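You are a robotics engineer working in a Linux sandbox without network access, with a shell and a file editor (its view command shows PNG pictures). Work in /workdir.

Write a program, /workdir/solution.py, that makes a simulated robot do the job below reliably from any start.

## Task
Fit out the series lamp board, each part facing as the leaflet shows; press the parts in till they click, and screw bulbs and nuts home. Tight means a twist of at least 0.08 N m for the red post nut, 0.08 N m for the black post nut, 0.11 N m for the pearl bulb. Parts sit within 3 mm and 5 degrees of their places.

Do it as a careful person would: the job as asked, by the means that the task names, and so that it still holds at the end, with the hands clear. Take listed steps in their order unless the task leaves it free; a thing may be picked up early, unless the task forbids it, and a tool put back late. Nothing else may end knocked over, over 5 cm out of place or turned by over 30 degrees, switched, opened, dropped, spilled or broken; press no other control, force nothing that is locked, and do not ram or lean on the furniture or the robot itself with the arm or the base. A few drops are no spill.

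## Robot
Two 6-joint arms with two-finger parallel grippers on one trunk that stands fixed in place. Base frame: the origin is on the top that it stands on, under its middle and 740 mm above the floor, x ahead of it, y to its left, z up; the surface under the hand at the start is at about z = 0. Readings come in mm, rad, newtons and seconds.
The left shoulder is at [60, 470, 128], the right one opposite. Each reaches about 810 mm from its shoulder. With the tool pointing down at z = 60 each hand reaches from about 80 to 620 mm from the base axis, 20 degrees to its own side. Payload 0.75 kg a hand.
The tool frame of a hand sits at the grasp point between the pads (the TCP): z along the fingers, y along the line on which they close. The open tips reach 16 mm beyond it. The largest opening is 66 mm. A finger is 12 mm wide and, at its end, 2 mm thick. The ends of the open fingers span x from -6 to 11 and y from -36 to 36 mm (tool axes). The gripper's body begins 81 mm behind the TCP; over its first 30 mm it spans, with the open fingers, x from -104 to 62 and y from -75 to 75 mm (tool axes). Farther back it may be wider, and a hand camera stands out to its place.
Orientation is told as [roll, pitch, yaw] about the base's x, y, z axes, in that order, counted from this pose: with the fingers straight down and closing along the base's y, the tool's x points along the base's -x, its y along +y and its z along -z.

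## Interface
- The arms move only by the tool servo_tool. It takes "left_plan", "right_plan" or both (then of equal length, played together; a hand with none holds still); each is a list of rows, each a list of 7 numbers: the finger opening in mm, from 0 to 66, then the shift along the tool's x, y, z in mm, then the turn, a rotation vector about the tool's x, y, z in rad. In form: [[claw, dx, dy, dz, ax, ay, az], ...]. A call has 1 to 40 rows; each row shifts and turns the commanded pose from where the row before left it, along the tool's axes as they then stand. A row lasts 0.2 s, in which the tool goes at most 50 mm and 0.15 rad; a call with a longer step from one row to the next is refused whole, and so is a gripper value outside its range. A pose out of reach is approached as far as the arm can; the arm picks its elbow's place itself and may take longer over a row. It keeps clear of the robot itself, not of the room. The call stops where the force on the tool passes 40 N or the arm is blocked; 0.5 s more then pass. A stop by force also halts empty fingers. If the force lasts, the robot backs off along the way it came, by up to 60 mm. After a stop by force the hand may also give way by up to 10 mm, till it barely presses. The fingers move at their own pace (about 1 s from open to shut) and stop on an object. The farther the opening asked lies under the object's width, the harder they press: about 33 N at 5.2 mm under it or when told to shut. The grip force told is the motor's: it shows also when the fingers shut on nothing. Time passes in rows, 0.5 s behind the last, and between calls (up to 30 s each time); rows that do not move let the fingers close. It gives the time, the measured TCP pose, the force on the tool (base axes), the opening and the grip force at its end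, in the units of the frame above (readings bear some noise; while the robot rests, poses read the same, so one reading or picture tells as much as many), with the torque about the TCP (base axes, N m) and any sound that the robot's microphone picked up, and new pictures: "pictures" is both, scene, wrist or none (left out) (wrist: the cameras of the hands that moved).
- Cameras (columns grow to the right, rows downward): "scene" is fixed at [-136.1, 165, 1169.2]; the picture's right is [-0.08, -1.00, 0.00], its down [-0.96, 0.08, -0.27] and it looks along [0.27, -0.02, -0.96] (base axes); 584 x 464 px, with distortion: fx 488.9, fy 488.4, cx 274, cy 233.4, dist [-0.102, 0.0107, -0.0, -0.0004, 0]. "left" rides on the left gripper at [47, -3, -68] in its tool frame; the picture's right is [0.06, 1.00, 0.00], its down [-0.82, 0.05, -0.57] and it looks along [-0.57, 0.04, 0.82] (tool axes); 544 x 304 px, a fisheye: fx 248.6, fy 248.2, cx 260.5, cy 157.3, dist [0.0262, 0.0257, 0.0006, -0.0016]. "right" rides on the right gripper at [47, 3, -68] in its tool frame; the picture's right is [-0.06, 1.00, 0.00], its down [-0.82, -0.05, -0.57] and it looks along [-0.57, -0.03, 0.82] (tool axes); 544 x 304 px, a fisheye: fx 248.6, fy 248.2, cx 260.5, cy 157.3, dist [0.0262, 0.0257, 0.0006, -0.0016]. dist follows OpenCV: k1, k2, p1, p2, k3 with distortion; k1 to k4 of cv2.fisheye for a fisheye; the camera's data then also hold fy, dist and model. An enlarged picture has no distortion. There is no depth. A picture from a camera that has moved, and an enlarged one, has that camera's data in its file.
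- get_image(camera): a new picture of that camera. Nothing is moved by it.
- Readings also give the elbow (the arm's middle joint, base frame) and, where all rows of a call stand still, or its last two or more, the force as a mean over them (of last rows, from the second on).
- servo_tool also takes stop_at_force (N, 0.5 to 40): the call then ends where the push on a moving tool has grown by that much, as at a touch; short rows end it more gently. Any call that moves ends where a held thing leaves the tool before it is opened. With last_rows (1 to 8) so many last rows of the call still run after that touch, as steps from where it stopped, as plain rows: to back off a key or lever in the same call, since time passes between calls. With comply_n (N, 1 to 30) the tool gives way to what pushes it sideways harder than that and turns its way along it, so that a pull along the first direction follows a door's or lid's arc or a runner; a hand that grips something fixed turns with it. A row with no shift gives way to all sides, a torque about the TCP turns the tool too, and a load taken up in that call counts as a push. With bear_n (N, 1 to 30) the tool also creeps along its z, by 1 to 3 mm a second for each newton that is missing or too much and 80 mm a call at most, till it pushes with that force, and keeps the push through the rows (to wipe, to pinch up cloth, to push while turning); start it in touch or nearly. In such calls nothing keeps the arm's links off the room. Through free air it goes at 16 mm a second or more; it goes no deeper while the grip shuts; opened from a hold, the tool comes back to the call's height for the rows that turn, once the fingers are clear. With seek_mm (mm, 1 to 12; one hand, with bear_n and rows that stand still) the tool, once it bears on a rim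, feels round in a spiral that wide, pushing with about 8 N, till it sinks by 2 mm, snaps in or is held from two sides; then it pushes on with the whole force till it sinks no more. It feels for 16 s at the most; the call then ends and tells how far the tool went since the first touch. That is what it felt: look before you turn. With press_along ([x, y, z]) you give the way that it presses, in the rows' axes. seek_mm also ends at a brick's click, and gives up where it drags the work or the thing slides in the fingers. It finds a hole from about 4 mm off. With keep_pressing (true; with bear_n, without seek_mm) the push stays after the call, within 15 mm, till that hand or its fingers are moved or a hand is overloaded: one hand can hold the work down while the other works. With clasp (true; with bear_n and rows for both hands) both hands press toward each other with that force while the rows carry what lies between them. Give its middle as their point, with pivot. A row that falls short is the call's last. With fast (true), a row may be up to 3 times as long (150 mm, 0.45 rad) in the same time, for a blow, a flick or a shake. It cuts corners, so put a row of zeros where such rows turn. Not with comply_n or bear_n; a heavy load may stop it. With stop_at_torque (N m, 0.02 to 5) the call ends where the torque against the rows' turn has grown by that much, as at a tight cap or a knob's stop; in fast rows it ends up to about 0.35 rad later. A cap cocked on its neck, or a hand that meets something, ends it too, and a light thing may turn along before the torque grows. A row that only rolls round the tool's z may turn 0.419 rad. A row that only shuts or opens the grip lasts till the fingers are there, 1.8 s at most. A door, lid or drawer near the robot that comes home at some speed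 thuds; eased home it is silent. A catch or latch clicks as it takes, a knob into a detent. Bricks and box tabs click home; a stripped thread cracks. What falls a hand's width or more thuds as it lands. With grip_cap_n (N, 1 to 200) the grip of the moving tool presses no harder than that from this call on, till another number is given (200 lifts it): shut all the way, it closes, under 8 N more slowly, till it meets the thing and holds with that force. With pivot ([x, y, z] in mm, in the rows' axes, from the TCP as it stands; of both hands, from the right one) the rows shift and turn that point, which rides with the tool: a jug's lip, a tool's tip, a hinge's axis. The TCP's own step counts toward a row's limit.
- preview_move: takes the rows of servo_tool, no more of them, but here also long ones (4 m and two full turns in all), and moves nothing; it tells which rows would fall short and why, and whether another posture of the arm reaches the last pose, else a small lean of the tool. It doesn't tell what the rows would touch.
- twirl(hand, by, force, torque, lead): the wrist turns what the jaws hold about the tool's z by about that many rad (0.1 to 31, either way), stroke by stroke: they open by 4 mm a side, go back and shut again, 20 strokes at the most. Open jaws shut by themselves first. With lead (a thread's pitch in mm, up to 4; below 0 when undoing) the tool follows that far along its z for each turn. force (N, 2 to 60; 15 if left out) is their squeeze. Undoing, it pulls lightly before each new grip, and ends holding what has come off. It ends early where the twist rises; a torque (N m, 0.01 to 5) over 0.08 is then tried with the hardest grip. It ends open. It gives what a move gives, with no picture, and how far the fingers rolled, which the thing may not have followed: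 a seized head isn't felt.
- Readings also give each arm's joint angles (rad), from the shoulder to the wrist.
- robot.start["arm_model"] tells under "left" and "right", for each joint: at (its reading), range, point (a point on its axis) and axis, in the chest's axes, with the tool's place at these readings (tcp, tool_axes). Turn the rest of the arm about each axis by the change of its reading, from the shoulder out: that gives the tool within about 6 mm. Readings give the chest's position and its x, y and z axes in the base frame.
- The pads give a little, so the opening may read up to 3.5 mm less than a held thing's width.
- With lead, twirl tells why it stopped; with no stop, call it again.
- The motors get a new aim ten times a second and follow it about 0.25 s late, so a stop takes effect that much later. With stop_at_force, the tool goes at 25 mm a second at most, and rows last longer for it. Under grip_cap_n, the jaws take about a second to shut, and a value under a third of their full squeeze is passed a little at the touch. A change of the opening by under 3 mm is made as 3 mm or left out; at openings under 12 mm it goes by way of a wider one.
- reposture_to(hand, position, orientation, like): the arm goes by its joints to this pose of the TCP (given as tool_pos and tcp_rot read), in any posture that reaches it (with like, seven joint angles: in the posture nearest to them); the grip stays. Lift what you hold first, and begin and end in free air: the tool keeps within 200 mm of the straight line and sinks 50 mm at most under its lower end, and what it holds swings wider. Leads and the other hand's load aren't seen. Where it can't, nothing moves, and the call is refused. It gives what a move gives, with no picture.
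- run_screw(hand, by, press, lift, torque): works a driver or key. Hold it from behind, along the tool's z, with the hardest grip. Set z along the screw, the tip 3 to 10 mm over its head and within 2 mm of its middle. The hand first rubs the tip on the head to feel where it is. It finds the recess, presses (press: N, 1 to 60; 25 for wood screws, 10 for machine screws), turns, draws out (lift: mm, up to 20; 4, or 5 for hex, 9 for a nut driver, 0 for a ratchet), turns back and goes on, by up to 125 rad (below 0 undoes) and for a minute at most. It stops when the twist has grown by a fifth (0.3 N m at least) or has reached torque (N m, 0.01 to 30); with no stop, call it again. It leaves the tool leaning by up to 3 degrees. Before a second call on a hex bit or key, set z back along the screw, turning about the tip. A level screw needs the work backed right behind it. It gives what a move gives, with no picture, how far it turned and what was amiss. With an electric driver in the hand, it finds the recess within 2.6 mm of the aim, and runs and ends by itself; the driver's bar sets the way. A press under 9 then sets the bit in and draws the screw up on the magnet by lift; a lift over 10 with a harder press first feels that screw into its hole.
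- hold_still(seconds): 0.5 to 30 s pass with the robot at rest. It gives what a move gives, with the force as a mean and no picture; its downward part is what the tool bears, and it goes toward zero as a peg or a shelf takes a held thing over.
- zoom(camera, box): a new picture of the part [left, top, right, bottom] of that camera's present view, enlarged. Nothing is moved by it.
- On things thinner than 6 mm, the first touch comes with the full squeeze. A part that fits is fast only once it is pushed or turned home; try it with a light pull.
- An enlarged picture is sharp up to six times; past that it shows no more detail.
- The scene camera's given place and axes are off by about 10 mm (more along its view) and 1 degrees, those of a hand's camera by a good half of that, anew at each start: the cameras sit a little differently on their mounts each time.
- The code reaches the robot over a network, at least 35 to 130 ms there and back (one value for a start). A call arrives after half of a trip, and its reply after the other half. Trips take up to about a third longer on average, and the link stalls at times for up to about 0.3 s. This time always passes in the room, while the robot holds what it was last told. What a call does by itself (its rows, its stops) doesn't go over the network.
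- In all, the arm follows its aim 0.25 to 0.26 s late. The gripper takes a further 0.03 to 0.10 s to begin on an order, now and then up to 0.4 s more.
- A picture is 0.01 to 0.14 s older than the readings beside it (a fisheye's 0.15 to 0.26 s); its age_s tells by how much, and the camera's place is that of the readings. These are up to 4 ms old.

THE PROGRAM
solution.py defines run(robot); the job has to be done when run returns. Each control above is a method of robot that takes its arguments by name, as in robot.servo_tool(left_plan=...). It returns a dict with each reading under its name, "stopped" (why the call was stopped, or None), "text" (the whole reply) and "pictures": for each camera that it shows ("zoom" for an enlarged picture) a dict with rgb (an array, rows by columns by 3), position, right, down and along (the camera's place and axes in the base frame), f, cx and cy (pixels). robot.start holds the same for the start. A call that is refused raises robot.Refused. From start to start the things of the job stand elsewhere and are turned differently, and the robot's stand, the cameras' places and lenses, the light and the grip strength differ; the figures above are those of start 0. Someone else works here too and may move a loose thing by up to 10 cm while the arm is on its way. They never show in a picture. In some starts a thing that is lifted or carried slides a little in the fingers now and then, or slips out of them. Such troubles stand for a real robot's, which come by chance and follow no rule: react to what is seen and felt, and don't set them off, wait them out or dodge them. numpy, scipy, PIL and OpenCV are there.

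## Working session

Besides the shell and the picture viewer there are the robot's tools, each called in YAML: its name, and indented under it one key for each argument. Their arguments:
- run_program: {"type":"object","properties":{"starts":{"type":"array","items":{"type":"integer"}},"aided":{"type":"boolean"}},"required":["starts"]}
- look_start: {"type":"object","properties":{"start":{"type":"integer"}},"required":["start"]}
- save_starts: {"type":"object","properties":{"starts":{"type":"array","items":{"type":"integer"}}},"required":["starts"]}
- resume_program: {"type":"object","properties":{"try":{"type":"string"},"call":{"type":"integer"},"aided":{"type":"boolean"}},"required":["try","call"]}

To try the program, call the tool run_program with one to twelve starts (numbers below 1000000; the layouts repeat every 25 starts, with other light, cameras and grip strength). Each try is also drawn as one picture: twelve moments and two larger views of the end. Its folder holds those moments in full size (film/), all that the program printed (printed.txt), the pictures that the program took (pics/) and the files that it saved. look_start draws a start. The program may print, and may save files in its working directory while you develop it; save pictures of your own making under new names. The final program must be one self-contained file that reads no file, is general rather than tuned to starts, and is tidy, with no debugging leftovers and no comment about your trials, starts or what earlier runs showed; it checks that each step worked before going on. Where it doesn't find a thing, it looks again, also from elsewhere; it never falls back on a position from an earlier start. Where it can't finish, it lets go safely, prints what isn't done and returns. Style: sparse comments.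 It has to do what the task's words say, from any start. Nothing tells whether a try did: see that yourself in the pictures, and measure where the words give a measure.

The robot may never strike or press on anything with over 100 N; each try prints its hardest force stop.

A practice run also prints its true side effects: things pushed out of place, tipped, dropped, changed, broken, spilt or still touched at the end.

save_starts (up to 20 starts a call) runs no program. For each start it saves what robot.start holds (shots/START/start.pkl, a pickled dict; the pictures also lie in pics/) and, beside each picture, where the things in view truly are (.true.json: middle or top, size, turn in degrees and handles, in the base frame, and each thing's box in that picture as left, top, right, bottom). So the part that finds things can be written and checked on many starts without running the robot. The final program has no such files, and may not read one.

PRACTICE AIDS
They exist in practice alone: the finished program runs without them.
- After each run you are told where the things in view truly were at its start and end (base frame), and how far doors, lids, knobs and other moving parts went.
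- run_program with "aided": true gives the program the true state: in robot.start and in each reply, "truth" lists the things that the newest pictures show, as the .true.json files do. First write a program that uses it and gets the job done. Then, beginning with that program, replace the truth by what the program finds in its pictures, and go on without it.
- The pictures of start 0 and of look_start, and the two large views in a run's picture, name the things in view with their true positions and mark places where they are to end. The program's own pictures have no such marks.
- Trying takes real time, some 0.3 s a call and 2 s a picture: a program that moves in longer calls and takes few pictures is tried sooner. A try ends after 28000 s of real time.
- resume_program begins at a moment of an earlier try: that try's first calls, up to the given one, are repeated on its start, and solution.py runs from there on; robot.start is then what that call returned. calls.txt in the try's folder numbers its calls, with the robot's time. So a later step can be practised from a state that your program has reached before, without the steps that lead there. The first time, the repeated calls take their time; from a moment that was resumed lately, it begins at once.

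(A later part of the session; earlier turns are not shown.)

```bash
cd /workdir && wc -l src/*.py dev/*.py | tail -60
```

```text
    67 src/h_room.py
   195 src/i_detect.py
   190 src/j_plan.py
   211 src/k_job.py
   308 src/l_work.py
    37 dev/base0.py
    43 dev/common.py
   103 dev/dims.py
    28 dev/e1.py
    10 dev/e10.py
    17 dev/e11.py
    28 dev/e12.py
    17 dev/e13.py
    32 dev/e14.py
    40 dev/e2.py
    34 dev/e3.py
    17 dev/e4.py
    31 dev/e5.py
    20 dev/e6.py
    31 dev/e7.py
    27 dev/e8.py
    25 dev/e9.py
    16 dev/env.py
    13 dev/held.py
    52 dev/hooks.py
    15 dev/lint.py
    12 dev/mont.py
    10 dev/raw.py
    18 dev/rect0.py
    11 dev/t1.py
    11 dev/t10.py
     8 dev/t11.py
    18 dev/t12.py
    16 dev/t13.py
    17 dev/t14.py
     5 dev/t15.py
    14 dev/t16.py
    27 dev/t17.py
     5 dev/t18.py
     8 dev/t19.py
    16 dev/t2.py
    25 dev/t20.py
    14 dev/t21.py
    20 dev/t22.py
    21 dev/t23.py
     8 dev/t24.py
    11 dev/t25.py
    20 dev/t26.py
    12 dev/t27.py
    12 dev/t28.py
    12 dev/t29.py
     7 dev/t3.py
    17 dev/t4.py
    29 dev/t5.py
    11 dev/t6.py
    27 dev/t7.py
    16 dev/t8.py
    15 dev/t9.py
     5 dev/truth.py
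  3004 total
```

```bash
cd /workdir && cat src/a_head.py src/b_shapes.py src/c_view.py
```

```text
"""Fits out the series lamp board, guided by edge models of its parts in the camera pictures."""
from functools import lru_cache

import cv2
import numpy as np
from scipy import ndimage
from scipy.spatial.transform import Rotation

# Lengths are in mm, angles in rad, poses are 4 x 4 matrices.

UP = np.array([0.0, 0.0, 1.0])
DOWN_AXES = np.diag([-1.0, 1.0, -1.0])


def pose(p=(0, 0, 0), rot=None):
    T = np.eye(4)
    T[:3, 3] = p
    if rot is not None:
        T[:3, :3] = rot
    return T


def turn(w):
    return cv2.Rodrigues(np.asarray(w, float))[0]


def rotvec(rot):
    return Rotation.from_matrix(rot[:3, :3]).as_rotvec()


def flat(x, y, yaw=0.0, z=0.0):
    return pose((x, y, z), turn((0, 0, yaw)))


def shift(x=0.0, y=0.0, z=0.0):
    return pose((x, y, z))


def twist(v):
    return pose(v[:3], turn(v[3:6]))


def untwist(T):
    return np.r_[T[:3, 3], rotvec(T)]


def inv(T):
    return pose(-T[:3, :3].T @ T[:3, 3], T[:3, :3].T)


def apply(T, points):
    return np.asarray(points, float) @ T[:3, :3].T + T[:3, 3]


def unit(v):
    return v / np.maximum(np.linalg.norm(v, axis=-1, keepdims=True), 1e-12)


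def norm(v):
    return float(np.linalg.norm(v))


def wrap(a, period=2 * np.pi):
    return (a + period / 2) % period - period / 2


def yaw_of(T):
    return float(np.arctan2(T[1, 0], T[0, 0]))


def levelled(T, z=None):
    return flat(*T[:2, 3], yaw_of(T), T[2, 3] if z is None else z)


def tilt_of(T):
    return float(np.arccos(np.clip(abs(T[2, 2]), 0, 1)))


# ---------------------------------------------------------------- shapes

COLOURS = {
    "table": (118, 118, 110), "wood": (128, 84, 56), "pit": (75, 48, 32), "white": (222, 218, 210),
    "cream": (225, 215, 180), "red": (205, 50, 35), "black": (42, 42, 42), "teal": (68, 136, 142),
    "brass": (170, 130, 35), "steel": (150, 150, 150), "bore": (15, 15, 15), "well": (130, 112, 70),
    "beech": (165, 130, 70), "finger": (35, 34, 33), "shade": (45, 70, 72),
}
MATERIAL = {name: i for i, name in enumerate(COLOURS)}
PALETTE = np.array(list(COLOURS.values()), float)


def rect(w, l, z, x=0.0, y=0.0):
    return np.array([[x + a * w / 2, y + b * l / 2, z] for a, b in ((1, 1), (-1, 1), (-1, -1), (1, -1))], float)


def ring(d, z, x=0.0, y=0.0, n=28):
    a = np.arange(n) * 2 * np.pi / n
    r = d / 2 * (1 + np.pi ** 2 / (3 * n * n))
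    return np.c_[x + r * np.cos(a), y + r * np.sin(a), np.full(n, float(z))]


class Solid:
    """A convex body lofted through rings of corners, lowest first; `lines` names the rings that show as edges."""

    def __init__(self, rings, material, lines=None, uprights=True, walls=None):
        V = self.rings = np.array(rings, float)
        self.material, self.uprights, self.walls = material, uprights, walls
        self.lines = range(len(V)) if lines is None else lines
        nxt = np.roll(V, -1, 1)
        sides = unit(np.cross(nxt[1:] - V[:-1], V[1:] - nxt[:-1]))
        caps = unit(np.cross(V[[0, -1]], nxt[[0, -1]]).sum(1)) * [[-1], [1]]
        self.normals = np.r_[sides.reshape(-1, 3), caps]
        self.offsets = (self.normals * np.r_[V[:-1].reshape(-1, 3), V[[0, -1], 0]]).sum(1)
        self.materials = np.array([MATERIAL[walls or material]] * (len(self.normals) - 1) + [MATERIAL[material]])
        self.centre = V.reshape(-1, 3).mean(0)
        self.radius = np.linalg.norm(V - self.centre, axis=2).max() + 0.01
        n = V.shape[1]
        faces = np.r_[np.tile(caps[0], (1, n, 1)), sides, np.tile(caps[1], (1, n, 1))]
        edges = [np.c_[V[k], nxt[k], faces[k], faces[k + 1]] for k in self.lines]
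        if uprights:
            edges += [np.c_[V[k], V[k + 1], np.roll(sides[k], 1, 0), sides[k]] for k in range(len(V) - 1)]
        self.edges = np.concatenate(edges) if edges else np.zeros((0, 12))

    def moved(self, T):
        return Solid(apply(T, self.rings), self.material, self.lines, self.uprights, self.walls)


def box(w, l, z0, z1, material, x=0.0, y=0.0, **kw):
    return Solid([rect(w, l, z0, x, y), rect(w, l, z1, x, y)], material, **kw)


def cushion(w, l, z0, z1, radius, material):
    """A box with rounded edges."""
    arc = np.linspace(0, np.pi / 2, 6)
    a = (np.arange(4)[:, None] * np.pi / 2 + arc).ravel()
    core, out = np.repeat(rect(w - 2 * radius, l - 2 * radius, 0), len(arc), 0), np.c_[np.cos(a), np.sin(a), 0 * a]
    lower = [(radius * np.cos(t), z0 + radius * (1 - np.sin(t))) for t in arc[-2::-1]]
    upper = [(radius * np.cos(t), z1 - radius * (1 - np.sin(t))) for t in arc[:-1]]
    return Solid([core + r * out + z * UP for r, z in lower + upper], material)


def drum(d, z0, z1, material, x=0.0, y=0.0, n=28, **kw):
    return Solid([ring(d, z0, x, y, n), ring(d, z1, x, y, n)], material, **kw)


def decal(corners, material):
    return Solid([corners - 0.05 * UP, corners + 0.03 * UP], material, lines=[1], uprights=False)


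class Shape:
    """Convex solids with points strung along their edges."""

    def __init__(self, solids, spacing=1.0):
        self.solids = solids
        self.edges = np.concatenate([s.edges for s in solids])
        length = np.linalg.norm(self.edges[:, 3:6] - self.edges[:, :3], axis=1)
        count = np.where(length > 0.3, np.maximum(np.round(length / spacing), 1), 0).astype(int)
        self.edge = np.repeat(np.arange(len(count)), count)
        self.part = np.concatenate([(np.arange(c) + 0.5) / c for c in count if c])[:, None]
        e = self.edges[self.edge]
        self.points = e[:, :3] + self.part * (e[:, 3:6] - e[:, :3])
        self.tangents = unit(e[:, 3:6] - e[:, :3])
        self.faces = e[:, 6:9], e[:, 9:12]
        self.smooth = (e[:, 6:9] * e[:, 9:12]).sum(1) > 0.93

    def cast(self, origin, rays):
        """Depth, material and normal where each ray first meets the shape."""
        depth = np.full(len(rays), np.inf)
        material = np.full(len(rays), -1)
        normal = np.zeros((len(rays), 3))
        for s in self.solids:
            c = s.centre - origin
            near = np.flatnonzero(c @ c - np.maximum(rays @ c, 0) ** 2 < s.radius ** 2)
            if not len(near):
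                continue
            slope = rays[near] @ s.normals.T
            t = (s.offsets - s.normals @ origin) / np.where(np.abs(slope) < 1e-9, 1e-9, slope)
            enter = np.where(slope <= -1e-9, t, -np.inf)
            face = enter.argmax(1)
            t0 = enter[np.arange(len(near)), face]
            hit = (t0 < np.where(slope > -1e-9, t, np.inf).min(1)) & (t0 > 0) & (t0 < depth[near])
            k = near[hit]
            depth[k], material[k], normal[k] = t0[hit], s.materials[face[hit]], s.normals[face[hit]]
        return depth, material, normal


# ---------------------------------------------------------------- pictures and edge fitting

NUDGE = np.array([0.05] * 3 + [0.001] * 3)


class View:
    """A picture with its lens; points are given in the camera's own axes."""

    def __init__(self, pic):
        self.rgb = np.ascontiguousarray(pic["rgb"])
        self.image = cv2.GaussianBlur(self.rgb.astype(np.float32), (0, 0), 0.7)
        self.size = np.array(self.rgb.shape[1::-1])
        self.f = np.array([pic["f"], pic.get("fy", pic["f"])], float)
        self.c = np.array([pic["cx"], pic["cy"]], float)
        self.dist = np.array(pic.get("dist", np.zeros(5)), float)
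        self.fisheye = pic.get("model") == "fisheye"
        u, _, vt = np.linalg.svd(np.array([pic["right"], pic["down"], pic["along"]], float).T)
        self.told = pose(pic["position"], u @ vt)
        self.layers = {}

    def project(self, P):
        k = self.dist
        if self.fisheye:
            r = np.maximum(np.hypot(P[..., 0], P[..., 1]), 1e-9)
            a = np.arctan2(r, P[..., 2])
            b = a * a
            return P[..., :2] * (a * (1 + b * (k[0] + b * (k[1] + b * (k[2] + b * k[3])))) / r)[..., None] * self.f + self.c
        xy = P[..., :2] / np.maximum(P[..., 2:], 1e-3)
        if k.any():
            x, y = xy[..., 0], xy[..., 1]
            b = np.minimum(x * x + y * y, 1.5)
            g = 1 + b * (k[0] + b * (k[1] + b * k[4]))
            xy = np.stack([x * g + 2 * k[2] * x * y + k[3] * (b + 2 * x * x),
                           y * g + k[2] * (b + 2 * y * y) + 2 * k[3] * x * y], -1)
        return xy * self.f + self.c

    def rays(self, uv):
        K = np.array([[self.f[0], 0, self.c[0]], [0, self.f[1], self.c[1]], [0, 0, 1]])
        uv = np.asarray(uv, float).reshape(-1, 1, 2)
        if self.fisheye:
            xy = cv2.fisheye.undistortPoints(uv, K, self.dist[:4])
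        else:
            xy = cv2.undistortPoints(uv, K, self.dist)
        return unit(np.c_[xy[:, 0], np.ones(len(uv))])

    def inside(self, uv, margin=3):
        return ((uv > margin) & (uv < self.size - 1 - margin)).all(-1)

    def sample(self, uv):
        uv = uv.astype(np.float32)
        return cv2.remap(self.image, uv[..., 0], uv[..., 1], cv2.INTER_LINEAR, borderMode=cv2.BORDER_REPLICATE)

    def slopes(self, grain):
        """The change of colour along columns and rows, in a picture `grain` times as coarse."""
        if grain not in self.layers:
            small = cv2.resize(self.image, None, fx=1 / grain, fy=1 / grain, interpolation=cv2.INTER_AREA)
            small = cv2.GaussianBlur(small, (0, 0), 0.8)
            gain = np.sqrt(140 / (small.mean(2, keepdims=True) + 20))
            layer = np.concatenate(np.gradient(small, axis=(1, 0)), 2) * gain
            layer[[0, -1]] = layer[:, [0, -1]] = 0
            self.layers[grain] = layer
        return self.layers[grain]


class Outline:
    """The edge points of a shape that a view should show, with the change of colour across each."""

    def __init__(self, view, shape, T, others=(), ground="table", limit=900):
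        eye = inv(T)[:3, 3]
        sight = shape.points - eye
        a, b = ((sight * n).sum(1) < 0 for n in shape.faces)
        P = apply(T, shape.points)
        k = np.flatnonzero(np.where(shape.smooth, a != b, a | b) & (P[:, 2] > 10) & view.inside(view.project(P)))
        if len(k) > 2 * limit:
            k = k[np.linspace(0, len(k) - 1, 2 * limit).astype(int)]
        span = np.linalg.norm(sight[k], axis=1)
        across = np.cross(sight[k] / span[:, None], shape.tangents[k])
        step = unit(across) * np.maximum(0.2, 1.2 * span / view.f[0])[:, None]
        rays = unit(np.r_[sight[k] + step, sight[k] - step])
        depth, material, normal = shape.cast(eye, rays)
        own = np.isfinite(depth)
        hidden = np.zeros(len(rays), bool)
        for other, To in others:
            rel = inv(To) @ T
            d, m, _ = other.cast(apply(rel, eye), rays @ rel[:3, :3].T)
            front = d < depth
            hidden |= d < np.tile(span, 2) - 1.0
            depth[front], material[front], own[front] = d[front], m[front], False
        material[material < 0] = MATERIAL[ground]
        depth = np.minimum(depth, 1e5).reshape(2, -1)
        material, normal = material.reshape(2, -1), normal.reshape(2, -1, 3)
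        slack = 1.0 + 4 * np.linalg.norm(step, axis=1)
        seen = (depth.max(0) > span - slack) & (depth.min(0) > span - 3 * slack) & own.reshape(2, -1).any(0)
        seen &= ~hidden.reshape(2, -1).any(0) & (np.linalg.norm(across, axis=1) > 0.3)
        crease = (normal[0] * normal[1]).sum(1) < 0.85
        seen &= (material[0] != material[1]) | crease | (np.abs(depth[0] - depth[1]) > 2 * slack)
        self.index = k[seen]
        self.points, self.step = shape.points[self.index], step[seen]
        self.tangents = shape.tangents[self.index]
        change = (PALETTE[material[0]] - PALETTE[material[1]])[seen]
        self.contrast = np.linalg.norm(change, axis=1)
        self.change = np.where(self.contrast[:, None] > 45, unit(change), 3 ** -0.5)
        self.trust = np.where(self.contrast > 45, 1.0, 0.35)

    def __len__(self):
        return len(self.index)

    def place(self, view, T):
        self.uv = view.project(apply(T, self.points))
        along = unit(view.project(apply(T, self.points + 0.1 * self.tangents)) - self.uv)
        normal = along[:, ::-1] * [1, -1]
        side = ((view.project(apply(T, self.points + self.step)) - self.uv) * normal).sum(1)
        self.normal = normal * np.where(side < 0, -1, 1)[:, None]
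        return along

    def search(self, view, T, reach):
        """Looks across each edge point for the few likeliest edges within `reach` pixels."""
        along = self.place(view, T)
        s = np.arange(-int(reach) - 2, int(reach) + 3, dtype=float)
        line = self.uv[:, None] + s[:, None] * self.normal[:, None]
        profile = sum(view.sample(line + t * along[:, None]) for t in (-1.5, 0, 1.5)) / 3
        level = (profile[:, 2:] + profile[:, :-2]).mean(2, keepdims=True) / 2
        grad = (profile[:, 2:] - profile[:, :-2]) / 2 * np.sqrt(140 / (level + 20))
        size = np.linalg.norm(grad, axis=2)
        agree = (grad * self.change[:, None]).sum(2)
        power = np.where(self.contrast[:, None] > 45, np.maximum(agree, 0.1 * size), size)
        power *= view.inside(line[:, 1:-1], 1)
        lo, mid, hi = power[:, :-2], power[:, 1:-1], power[:, 2:]
        peaks = np.where((mid > lo) & (mid >= hi), mid, 0)
        best = np.argsort(-peaks, 1)[:, :4]
        lo, mid, hi, peaks = (np.take_along_axis(v, best, 1) for v in (lo, mid, hi, peaks))
        self.offset = s[2:-2][best] + np.clip(0.5 * (lo - hi) / np.minimum(lo - 2 * mid + hi, -1e-6), -0.5, 0.5)
        knee = 4 + self.contrast[:, None] / 16
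        self.strength = peaks ** 2 / (peaks ** 2 + knee ** 2)

    def misfit(self, moved, blur):
        """Soft match of the points, shifted by `moved` pixels: the offsets still to go and their weights."""
        r = self.offset - moved[:, None]
        w = self.strength * np.exp(-0.5 * (r / blur) ** 2)
        total = w.sum(1)
        return (w * r).sum(1) / np.maximum(total, 1e-9), self.trust * total / (total + 0.25)

    def moved(self, view, T):
        return ((view.project(apply(T, self.points)) - self.uv) * self.normal).sum(1)

    def support(self, view, T, blur=1.2):
        r = self.offset - self.moved(view, T)[:, None]
        return (self.strength * np.exp(-0.5 * (r / blur) ** 2)).max(1)


class Fit:
    def __init__(self, T, score=0.0, count=0, info=None):
        self.T, self.score, self.count = T, score, count
        self.info = np.zeros((6, 6)) if info is None else info


def fit_pose(view, shape, T, spread, reach, prior=None, others=(), ground="table", about=(0, 0, 0)):
    """Draws a shape's pose in the camera's axes onto the edges of the picture.

    `spread` tells how far it may lie from `prior` along and about the shape's own axes, through the point `about`.
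    """
    C = pose(about)
    Ci = inv(C)
    prior = T if prior is None else prior
    stiff = np.diag(1 / np.square(spread))
    reach, last = max(reach, 3.0), False
    while True:
        line = Outline(view, shape, T, others, ground)
        if len(line) < 12:
            return Fit(T)
        line.search(view, T, reach)
        J = np.stack([line.moved(view, T @ C @ twist(d) @ Ci) for d in np.diag(NUDGE)], 1) / NUDGE
        away = untwist(Ci @ inv(prior) @ T @ C)
        x = np.zeros(6)
        for blur in np.geomspace(reach / 2, max(reach / 6, 0.8), 8):
            r, w = line.misfit(J @ x, blur)
            # Neighbouring points share their errors, so they count as fewer.
            w = w / (max(blur, 1.0) ** 2 * max(1.0, len(line) / 150))
            info = (J.T * w) @ J
            x = x + np.linalg.solve(info + stiff, J.T @ (w * r) - stiff @ (away + x))
        T = T @ C @ twist(x) @ Ci
        if last:
            score = (line.support(view, T) * line.trust).sum() / line.trust.sum()
            return Fit(T, float(score), len(line), info)
        last = reach <= 3.0
        reach = max(3.0, reach * 0.5)


def likely_shifts(view, line, T, reach, count=3):
    """The shifts of an outline over the picture, up to `reach` pixels, at which it lies best on edges."""
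    grain = max(1, int(round(reach / 12)))
    slopes = view.slopes(grain)
    line.place(view, T)
    k = np.unique(np.linspace(0, len(line) - 1, 160).astype(int))
    steps = np.arange(-int(reach / grain) - 1, int(reach / grain) + 2)
    u, v = np.round((line.uv[k] + 0.5) / grain - 0.5).astype(int).T
    u = np.clip(u[:, None, None] + steps[None, None, :], 0, slopes.shape[1] - 1)
    v = np.clip(v[:, None, None] + steps[None, :, None], 0, slopes.shape[0] - 1)
    weights = (line.normal[k, :, None] * line.change[k, None, :]).reshape(-1, 6).astype(np.float32)
    power = np.einsum("kvuc,kc->kvu", slopes[v, u], weights)
    power = np.where(line.contrast[k, None, None] > 45, np.maximum(power, 0), power) ** 2
    total = np.tensordot(line.trust[k], power / (power + (4 + line.contrast[k, None, None] / 16) ** 2), 1)
    total /= line.trust[k].sum()
    v, u = np.nonzero((total == ndimage.maximum_filter(total, 3)) & (total >= 0.6 * total.max()))
    best = np.argsort(-total[v, u])[:count]
    return [(total[v[i], u[i]], steps[[u[i], v[i]]] * float(grain)) for i in best], grain


def shifted(view, line, T, pixels, spread, about):
    """The least unlikely change of the pose T that moves its outline by so many pixels."""
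    C = pose(about)
    points = line.points[::max(1, len(line) // 40)]
    uv = view.project(apply(T, points))
    J = np.stack([(view.project(apply(T @ C @ twist(d) @ inv(C), points)) - uv).ravel() for d in np.diag(NUDGE)], 1)
    J = J / NUDGE * spread
    loose = len(points) * (1 + 0.05 * norm(pixels)) ** 2
    x = np.linalg.solve(J.T @ J + loose * np.eye(6), J.T @ np.tile(pixels, len(points)))
    return T @ C @ twist(x * spread) @ inv(C)


def find_pose(view, shape, T, spread, reach, others=(), ground="table", about=(0, 0, 0), count=3):
    """Like fit_pose, from a guess that may be `reach` pixels off."""
    line = Outline(view, shape, T, others, ground, 200)
    if len(line) < 12:
        return Fit(T)
    shifts, grain = likely_shifts(view, line, T, reach, count)
    best = Fit(T)
    for _, pixels in shifts:
        start = shifted(view, line, T, pixels, spread, about)
        fit = fit_pose(view, shape, start, spread, max(4.0 * grain, 0.3 * reach), T, others, ground, about)
        if fit.score > best.score:
            best = fit
        if best.score > 0.68:
            break
    return best
```

```bash
cd /workdir && cat src/d_models.py src/e_kin.py src/f_calib.py
```

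```text
# ---------------------------------------------------------------- the board, its parts and the fingers

TOP = 48.0


def board_solids():
    S = [box(360, 200, 0, TOP, "wood", lines=[1], uprights=False), decal(rect(110.2, 40.2, TOP, 110, -62), "cream")]
    S += [decal(rect(19.6, 34.6, TOP, x, -62), "pit") for x in (-135, -107, -79, -51)]
    S += [decal(rect(41.6, 34.6, TOP, -12, -62), "pit"), decal(ring(42.5, TOP, 68, 63), "pit"),
          decal(rect(38.6, 38.6, TOP, 138, 63), "pit")]
    for x in (-140, -70, 0):
        S += [drum(52, TOP, 55.6, "cream", x, 63), drum(38, 55.6, 76, "cream", x, 63, lines=[1]),
              decal(ring(26.6, 76, x, 63), "well")]
    for x in (-135, -60):
        S += [box(53.7, 25.7, TOP, 59.7, "white", x, 4), decal(rect(34.6, 12.6, 59.7, x, 4), "pit")]
    S += [drum(5, TOP, 58, "steel", 20, 4, 12, lines=[], uprights=False)]
    S += [decal(ring(2.4, TOP, 20 + 19 * np.sin(a), 4 + 19 * np.cos(a), 10), "white") for a in 0.698 * np.arange(4)]
    for x, colour in ((85, "red"), (140, "black")):
        stud = [ring(d, z, x, 4, 12) for d, z in ((6, 53), (6, 63), (4, 65))]
        S += [drum(21, TOP, 53, colour, x, 4), Solid(stud, "brass", lines=[0, 2])]
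    return S


def module_solids(extra=0.0):
    body = [rect(22 + extra, 39.9, 12.5), rect(22 + extra, 39.9, 21.9), rect(19.5 + extra, 37.7, 24)]
    return [box(19 + extra, 34, 0, 11, "black", lines=[], uprights=False), box(26 + extra, 46, 11, 12.5, "white"),
            Solid(body, "white")]


def switch_solids():
    def sloped(corners):
        return corners + np.outer(26.05 + 0.113 * corners[:, 1], UP)

    return module_solids() + [Solid([rect(16, 31.4, 23), sloped(rect(16, 31.4, 0))], "white", lines=[1]),
                              Solid([sloped(rect(8, 3.7, z, 0, 11.65)) for z in (-0.1, 0.25)], "red", [1], False)]


def socket_solids():
    holes = ((7.1, 0, 10.5), (5.4, 9.5, -9), (5.4, -9.5, -9))
    return module_solids(22) + [decal(ring(d, 24, x, y, 16), "bore") for d, x, y in holes]


def cover_solids():
    ends = [-92.0] + [x + s * 11.3 for x in (-67, -39, -11, 17) for s in (-1, 1)] + [33.7, 78.3, 92.0]
    bars = [(184, 8.7, 0, s * 24.65) for s in (1, -1)] + [(b - a, 40.6, (a + b) / 2, 0) for a, b in zip(ends[::2], ends[1::2])]
    return [box(w, l, 0, 9, "teal", x, y, lines=[1], uprights=False, walls="shade") for w, l, x, y in bars]


def voltmeter_solids():
    return [drum(42, 0, 12, "black", lines=[], uprights=False),
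            Solid([ring(50.4, 12), ring(50.4, 23.9), ring(48.3, 25.2)], "black"),
            decal(ring(43.8, 25.2, n=40), "cream"), box(26, 7.8, 25.2, 25.9, "black", 0, -11.8)]


def ammeter_solids():
    return [box(38, 38, 0, 12, "black", lines=[], uprights=False), box(47.8, 47.8, 11.8, 25.3, "black"),
            decal(rect(42.8, 42.8, 26), "cream"), decal(rect(25.5, 7.8, 26.15, 0, -11.4), "black")]


def knob_solids():
    return [Solid([ring(26, 0), ring(26, 10), ring(23, 18)], "black"), decal(rect(2.3, 9.5, 18, 0, 6.7), "white")]


def fuse_solids():
    return [box(34, 12, 0, 10, "brass", lines=[], uprights=False), cushion(46, 18, 10, 15, 1.3, "white"),
            cushion(36, 13.9, 15, 29, 2.0, "white")]


def rack_solids():
    return [box(220, 50, 0, 20, "beech")] + [decal(ring(28.6, 20, x), "pit") for x in (-75, 0, 75)]


def bulb_solids():
    globe = [ring(44.4 * np.cos(a), 52.7 + 22.2 * np.sin(a)) for a in np.radians(np.linspace(-42, 86, 11))]
    return [Solid([ring(22, 0), ring(24.6, 2), ring(24.6, 23.6)], "steel", lines=[0, 1]),
            Solid([ring(25.8, 23.6), ring(32.5, 37.8)], "white", lines=[0]), Solid(globe, "white", lines=range(1, 11))]


def nut_solids(colour):
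    return [drum(16.6, 0, 17, colour), decal(ring(6.3, 17, n=16), "bore")]


def finger_solids(opening):
    sections = ((35.8, 17.3, -30, -0.7, 13.25), (10, 1.55, 16, 3, 0.68))
    fingers = [Solid([rect(w, l, z, x, s * (opening / 2 + y)) for w, l, z, x, y in sections], "finger", lines=[1])
               for s in (1, -1)]
    return fingers + [box(137, 145, -34, -30, "finger", -51.5, s * (opening / 2 + 77.5), lines=[], uprights=False)
                      for s in (1, -1)]


class Kind:
    """A sort of thing, the ways to hold it, and its places on the board.

    It looks the same after a turn by `period` (0: any turn). Its bottom meets the board at the height `entry` and
    is home at `seat`. A grip is (turn, width, height of the contact, length of finger beyond the contact); a thread
    is (pitch, turns from end to end, twist that counts as tight in N m).
    """

    def __init__(self, name, solids, hue, period=2 * np.pi, grips=(), places=(), entry=TOP, seat=TOP, thread=None):
        self.name, self.hue, self.period, self.grips, self.places = name, hue, period, grips, places
        self.entry, self.seat, self.thread = entry, seat, thread
        self.hover = 6.0 if hue == "teal" else 3.0
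        corners = np.concatenate([s.rings.reshape(-1, 3) for s in solids])
        self.size = np.r_[2 * np.abs(corners[:, :2]).max(0), corners[:, 2].max()]
        self.middle = UP * self.size[2] / 2
        self.round = len(solids[0].rings[0]) > 4
        self.shape = Shape(solids, float(np.clip(self.size.max() / 55, 0.4, 1.5)))
        self.corners = np.r_[rect(*self.size[:2], 0), rect(*self.size)]

    def yaws(self, step):
        return np.arange(0, max(self.period - 1e-6, 1e-6), step)

    def lookalike_turns(self):
        """The turns after which only its marks tell a difference."""
        return [] if self.round else self.yaws(np.pi / 2 if abs(self.size[0] - self.size[1]) < 5 else np.pi)[1:]


def square_grips(across_y, across_x, height):
    return [(k * np.pi / 2, across_x if k % 2 else across_y, height, 4.0) for k in range(4)]


def round_grips(width, height, depth, count=16):
    return [(k * 2 * np.pi / count, width, height, depth) for k in range(count)]


SWITCH = Kind("switch module", switch_solids(), "light", grips=square_grips(40, 22, 18.5),
              places=[(-135, -62), (-107, -62), (-79, -62)], seat=37)
PILOT = Kind("pilot lamp module", module_solids() + [box(16.8, 32.8, 24, 25.3, "red")], "light", np.pi,
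             square_grips(40, 22, 18.5), [(-51, -62)], seat=37)
SOCKET = Kind("three-pin module", socket_solids(), "light", grips=square_grips(40, 44, 18.5), places=[(-12, -62)],
              seat=37)
COVER = Kind("cover plate", cover_solids(), "teal", grips=[(0, 58, 5.5, 3), (np.pi, 58, 5.5, 3)],
             places=[(-68, -62)], entry=61)
VOLTMETER = Kind("voltmeter", voltmeter_solids(), "light", grips=round_grips(50.4, 19, 4.5), places=[(68, 63)], seat=36)
AMMETER = Kind("ammeter", ammeter_solids(), "light", grips=square_grips(48, 48, 19), places=[(138, 63)], seat=36)
KNOB = Kind("knob", knob_solids(), "dark", grips=round_grips(26, 7.5, 4), places=[(20, 4)], entry=58, seat=48)
FUSE = Kind("fuse carrier", fuse_solids(), "light", np.pi, square_grips(14, 36, 21.5), [(-135, 4), (-60, 4)],
            entry=60, seat=50)
RED_NUT = Kind("red nut", nut_solids("red"), "red", 0, round_grips(16.6, 10, 5), [(85, 4)], 65, 53, (1.0, 6, 0.08))
BLACK_NUT = Kind("black nut", nut_solids("black"), "dark", 0, round_grips(16.6, 10, 5), [(140, 4)], 65, 53, (1.0, 6, 0.08))
BULB = Kind("bulb", bulb_solids(), "light", 0, round_grips(44, 52.5, 14) + round_grips(44, 52.5, 26),
            [(-70, 63), (-140, 63), (0, 63)], 76, 56.5, (3.6, 2.5, 0.11))
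RACK = Kind("rack", rack_solids(), "yellow", np.pi)

STEPS = [[SWITCH, PILOT, SOCKET], [COVER], [VOLTMETER, AMMETER], [KNOB, FUSE], [RED_NUT, BLACK_NUT], [BULB]]
KINDS = [kind for step in STEPS for kind in step] + [RACK]
LEAFLET = Shape([box(1, 420, 0, 297, "white").moved(twist([0, 0, 0, 0, np.pi / 6, 0]))], 8.0)


# ---------------------------------------------------------------- arm geometry

UPPER_ARM, FOREARM, HAND = np.array([60.0, 0.0, 300.0]), 300.0, 200.0
JOINT_RANGE = np.array([[-3.054, 3.054], [-1.815, 1.221], [0.035, 3.106], [-3.054, 3.054], [-1.832, 2.199], [-3.054, 3.054]])


class Chain:
    """The nominal kinematics of one arm."""

    def __init__(self, side):
        self.sign = 1.0 if side == "right" else -1.0
        self.shoulder = np.array([60.0, -470.0 * self.sign, 128.0])

    def frames(self, q):
        s = self.sign
        T, out = pose(self.shoulder), []
        links = ((0, 0, 0), (0, 0, 0), UPPER_ARM, (0, 0, FOREARM), (0, 0, 0), (0, 0, 0))
        for link, axis, a in zip(links, ((0, 0, s), (0, 1, 0), (0, 1, 0), (0, 0, s), (0, 1, 0), (0, 0, s)), q):
            T = T @ pose(link, turn(np.array(axis) * a))
            out.append(T)
        return out + [T @ shift(z=HAND)]

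    def forward(self, q):
        return self.frames(q)[-1]

    def inverse(self, T):
        """Joint angles with the elbow up; for a pose out of reach the arm is stretched toward it."""
        w = T[:3, 3] - HAND * T[:3, 2] - self.shoulder
        a, b = norm(UPPER_ARM), FOREARM
        d = np.clip(norm(w), 30, a + b - 1e-3)
        heading, lean = np.arctan2(w[1], w[0]), np.arctan2(np.hypot(w[0], w[1]), w[2])
        q2 = lean - np.arccos((a * a + d * d - b * b) / (2 * a * d)) - np.arctan2(UPPER_ARM[0], UPPER_ARM[2])
        fore = lean + np.arccos((b * b + d * d - a * a) / (2 * b * d))
        M = (turn((0, 0, heading)) @ turn((0, fore, 0))).T @ T[:3, :3]
        s = self.sign
        return np.array([s * heading, q2, fore - q2, s * np.arctan2(M[1, 2], M[0, 2]),
                         np.arccos(np.clip(M[2, 2], -1, 1)), s * np.arctan2(M[2, 1], -M[2, 0])])


def gravity_torques(frames):
    """Rough torques of the arm's weight about its second to fifth joints (N m)."""
    masses = ((1, (30, 0, 150), 1.0), (2, (0, 0, 150), 0.8), (4, (0, 0, 80), 0.8))
    torques = []
    for j, axis in ((1, 1), (2, 1), (3, 2), (4, 1)):
        lever = sum(m * (apply(frames[k], c) - frames[j][:3, 3]) for k, c, m in masses if k >= min(j, 4))
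        torques.append(0.00981 * (lever[0] * frames[j][1, axis] - lever[1] * frames[j][0, axis]))
    return np.array(torques)


class Calibration:
    """Where a hand and its camera truly are for a reading, learnt from sightings of the board and the fingers."""

    # Spreads of the joint offsets, the camera's mount, the arm's base and the sag of four joints.
    PRIOR = np.r_[0.01, 0.03, 0.03, [0.04] * 3, 6, 5, 8, [0.008] * 3, 30, 30, 2, 0.004, 0.004, 0.04, [0.002] * 4]

    def __init__(self, chain, mount):
        self.chain, self.told_mount = chain, mount
        self.x = np.zeros(len(self.PRIOR))
        self.sightings = []

    def mount(self, x=None):
        x = self.x if x is None else x
        return pose(self.told_mount[:3, 3] + x[6:9], turn(x[9:12]) @ self.told_mount[:3, :3])

    def tool(self, q, x=None):
        x = self.x if x is None else x
        bent = q + x[:6]
        bent[1:5] += x[18:] * gravity_torques(self.chain.frames(q))
        return self.base(x) @ self.chain.forward(bent)

    def base(self, x=None):
        x = self.x if x is None else x
        return pose(self.chain.shoulder) @ twist(x[12:18]) @ pose(-self.chain.shoulder)

    def joints(self, T):
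        """The joint angles to be read when the tool truly stands at T."""
        bent = self.chain.inverse(inv(self.base()) @ T)
        q = bent - self.x[:6]
        q[1:5] -= self.x[18:] * gravity_torques(self.chain.frames(q))
        return q

    def add(self, q, frame, fit, about, floor):
        """Notes a fitted thing that stands at `frame` in the room, or in the tool's axes if q is None."""
        C = pose(about)
        seen, known = fit.T @ C, inv(frame @ C)
        cov = np.linalg.inv(fit.info + np.diag([1e-4] * 3 + [1.0] * 3)) + np.diag(np.square(floor))
        white = np.linalg.cholesky(np.linalg.inv(cov)).T

        def error(x):
            camera = self.mount(x) if q is None else self.tool(q, x) @ self.mount(x)
            return white @ untwist(known @ camera @ seen)

        self.sightings.append([error, None])
        self.solve(len(self.sightings) < 8)

    def solve(self, afresh):
        for _ in range(3 if afresh else 1):
            H, b = np.eye(len(self.x)), -self.x / self.PRIOR
            for s in self.sightings:
                e = s[0](self.x)
                if afresh or s[1] is None:
                    s[1] = np.stack([s[0](self.x + 0.01 * d) - e for d in np.diag(self.PRIOR)], 1) * 100
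                w = 1.0 if afresh else min(1.0, 4 / max(norm(e), 1e-6))
                H, b = H + w * s[1].T @ s[1], b - w * s[1].T @ e
            self.x = self.x + self.PRIOR * np.linalg.solve(H, b)
```

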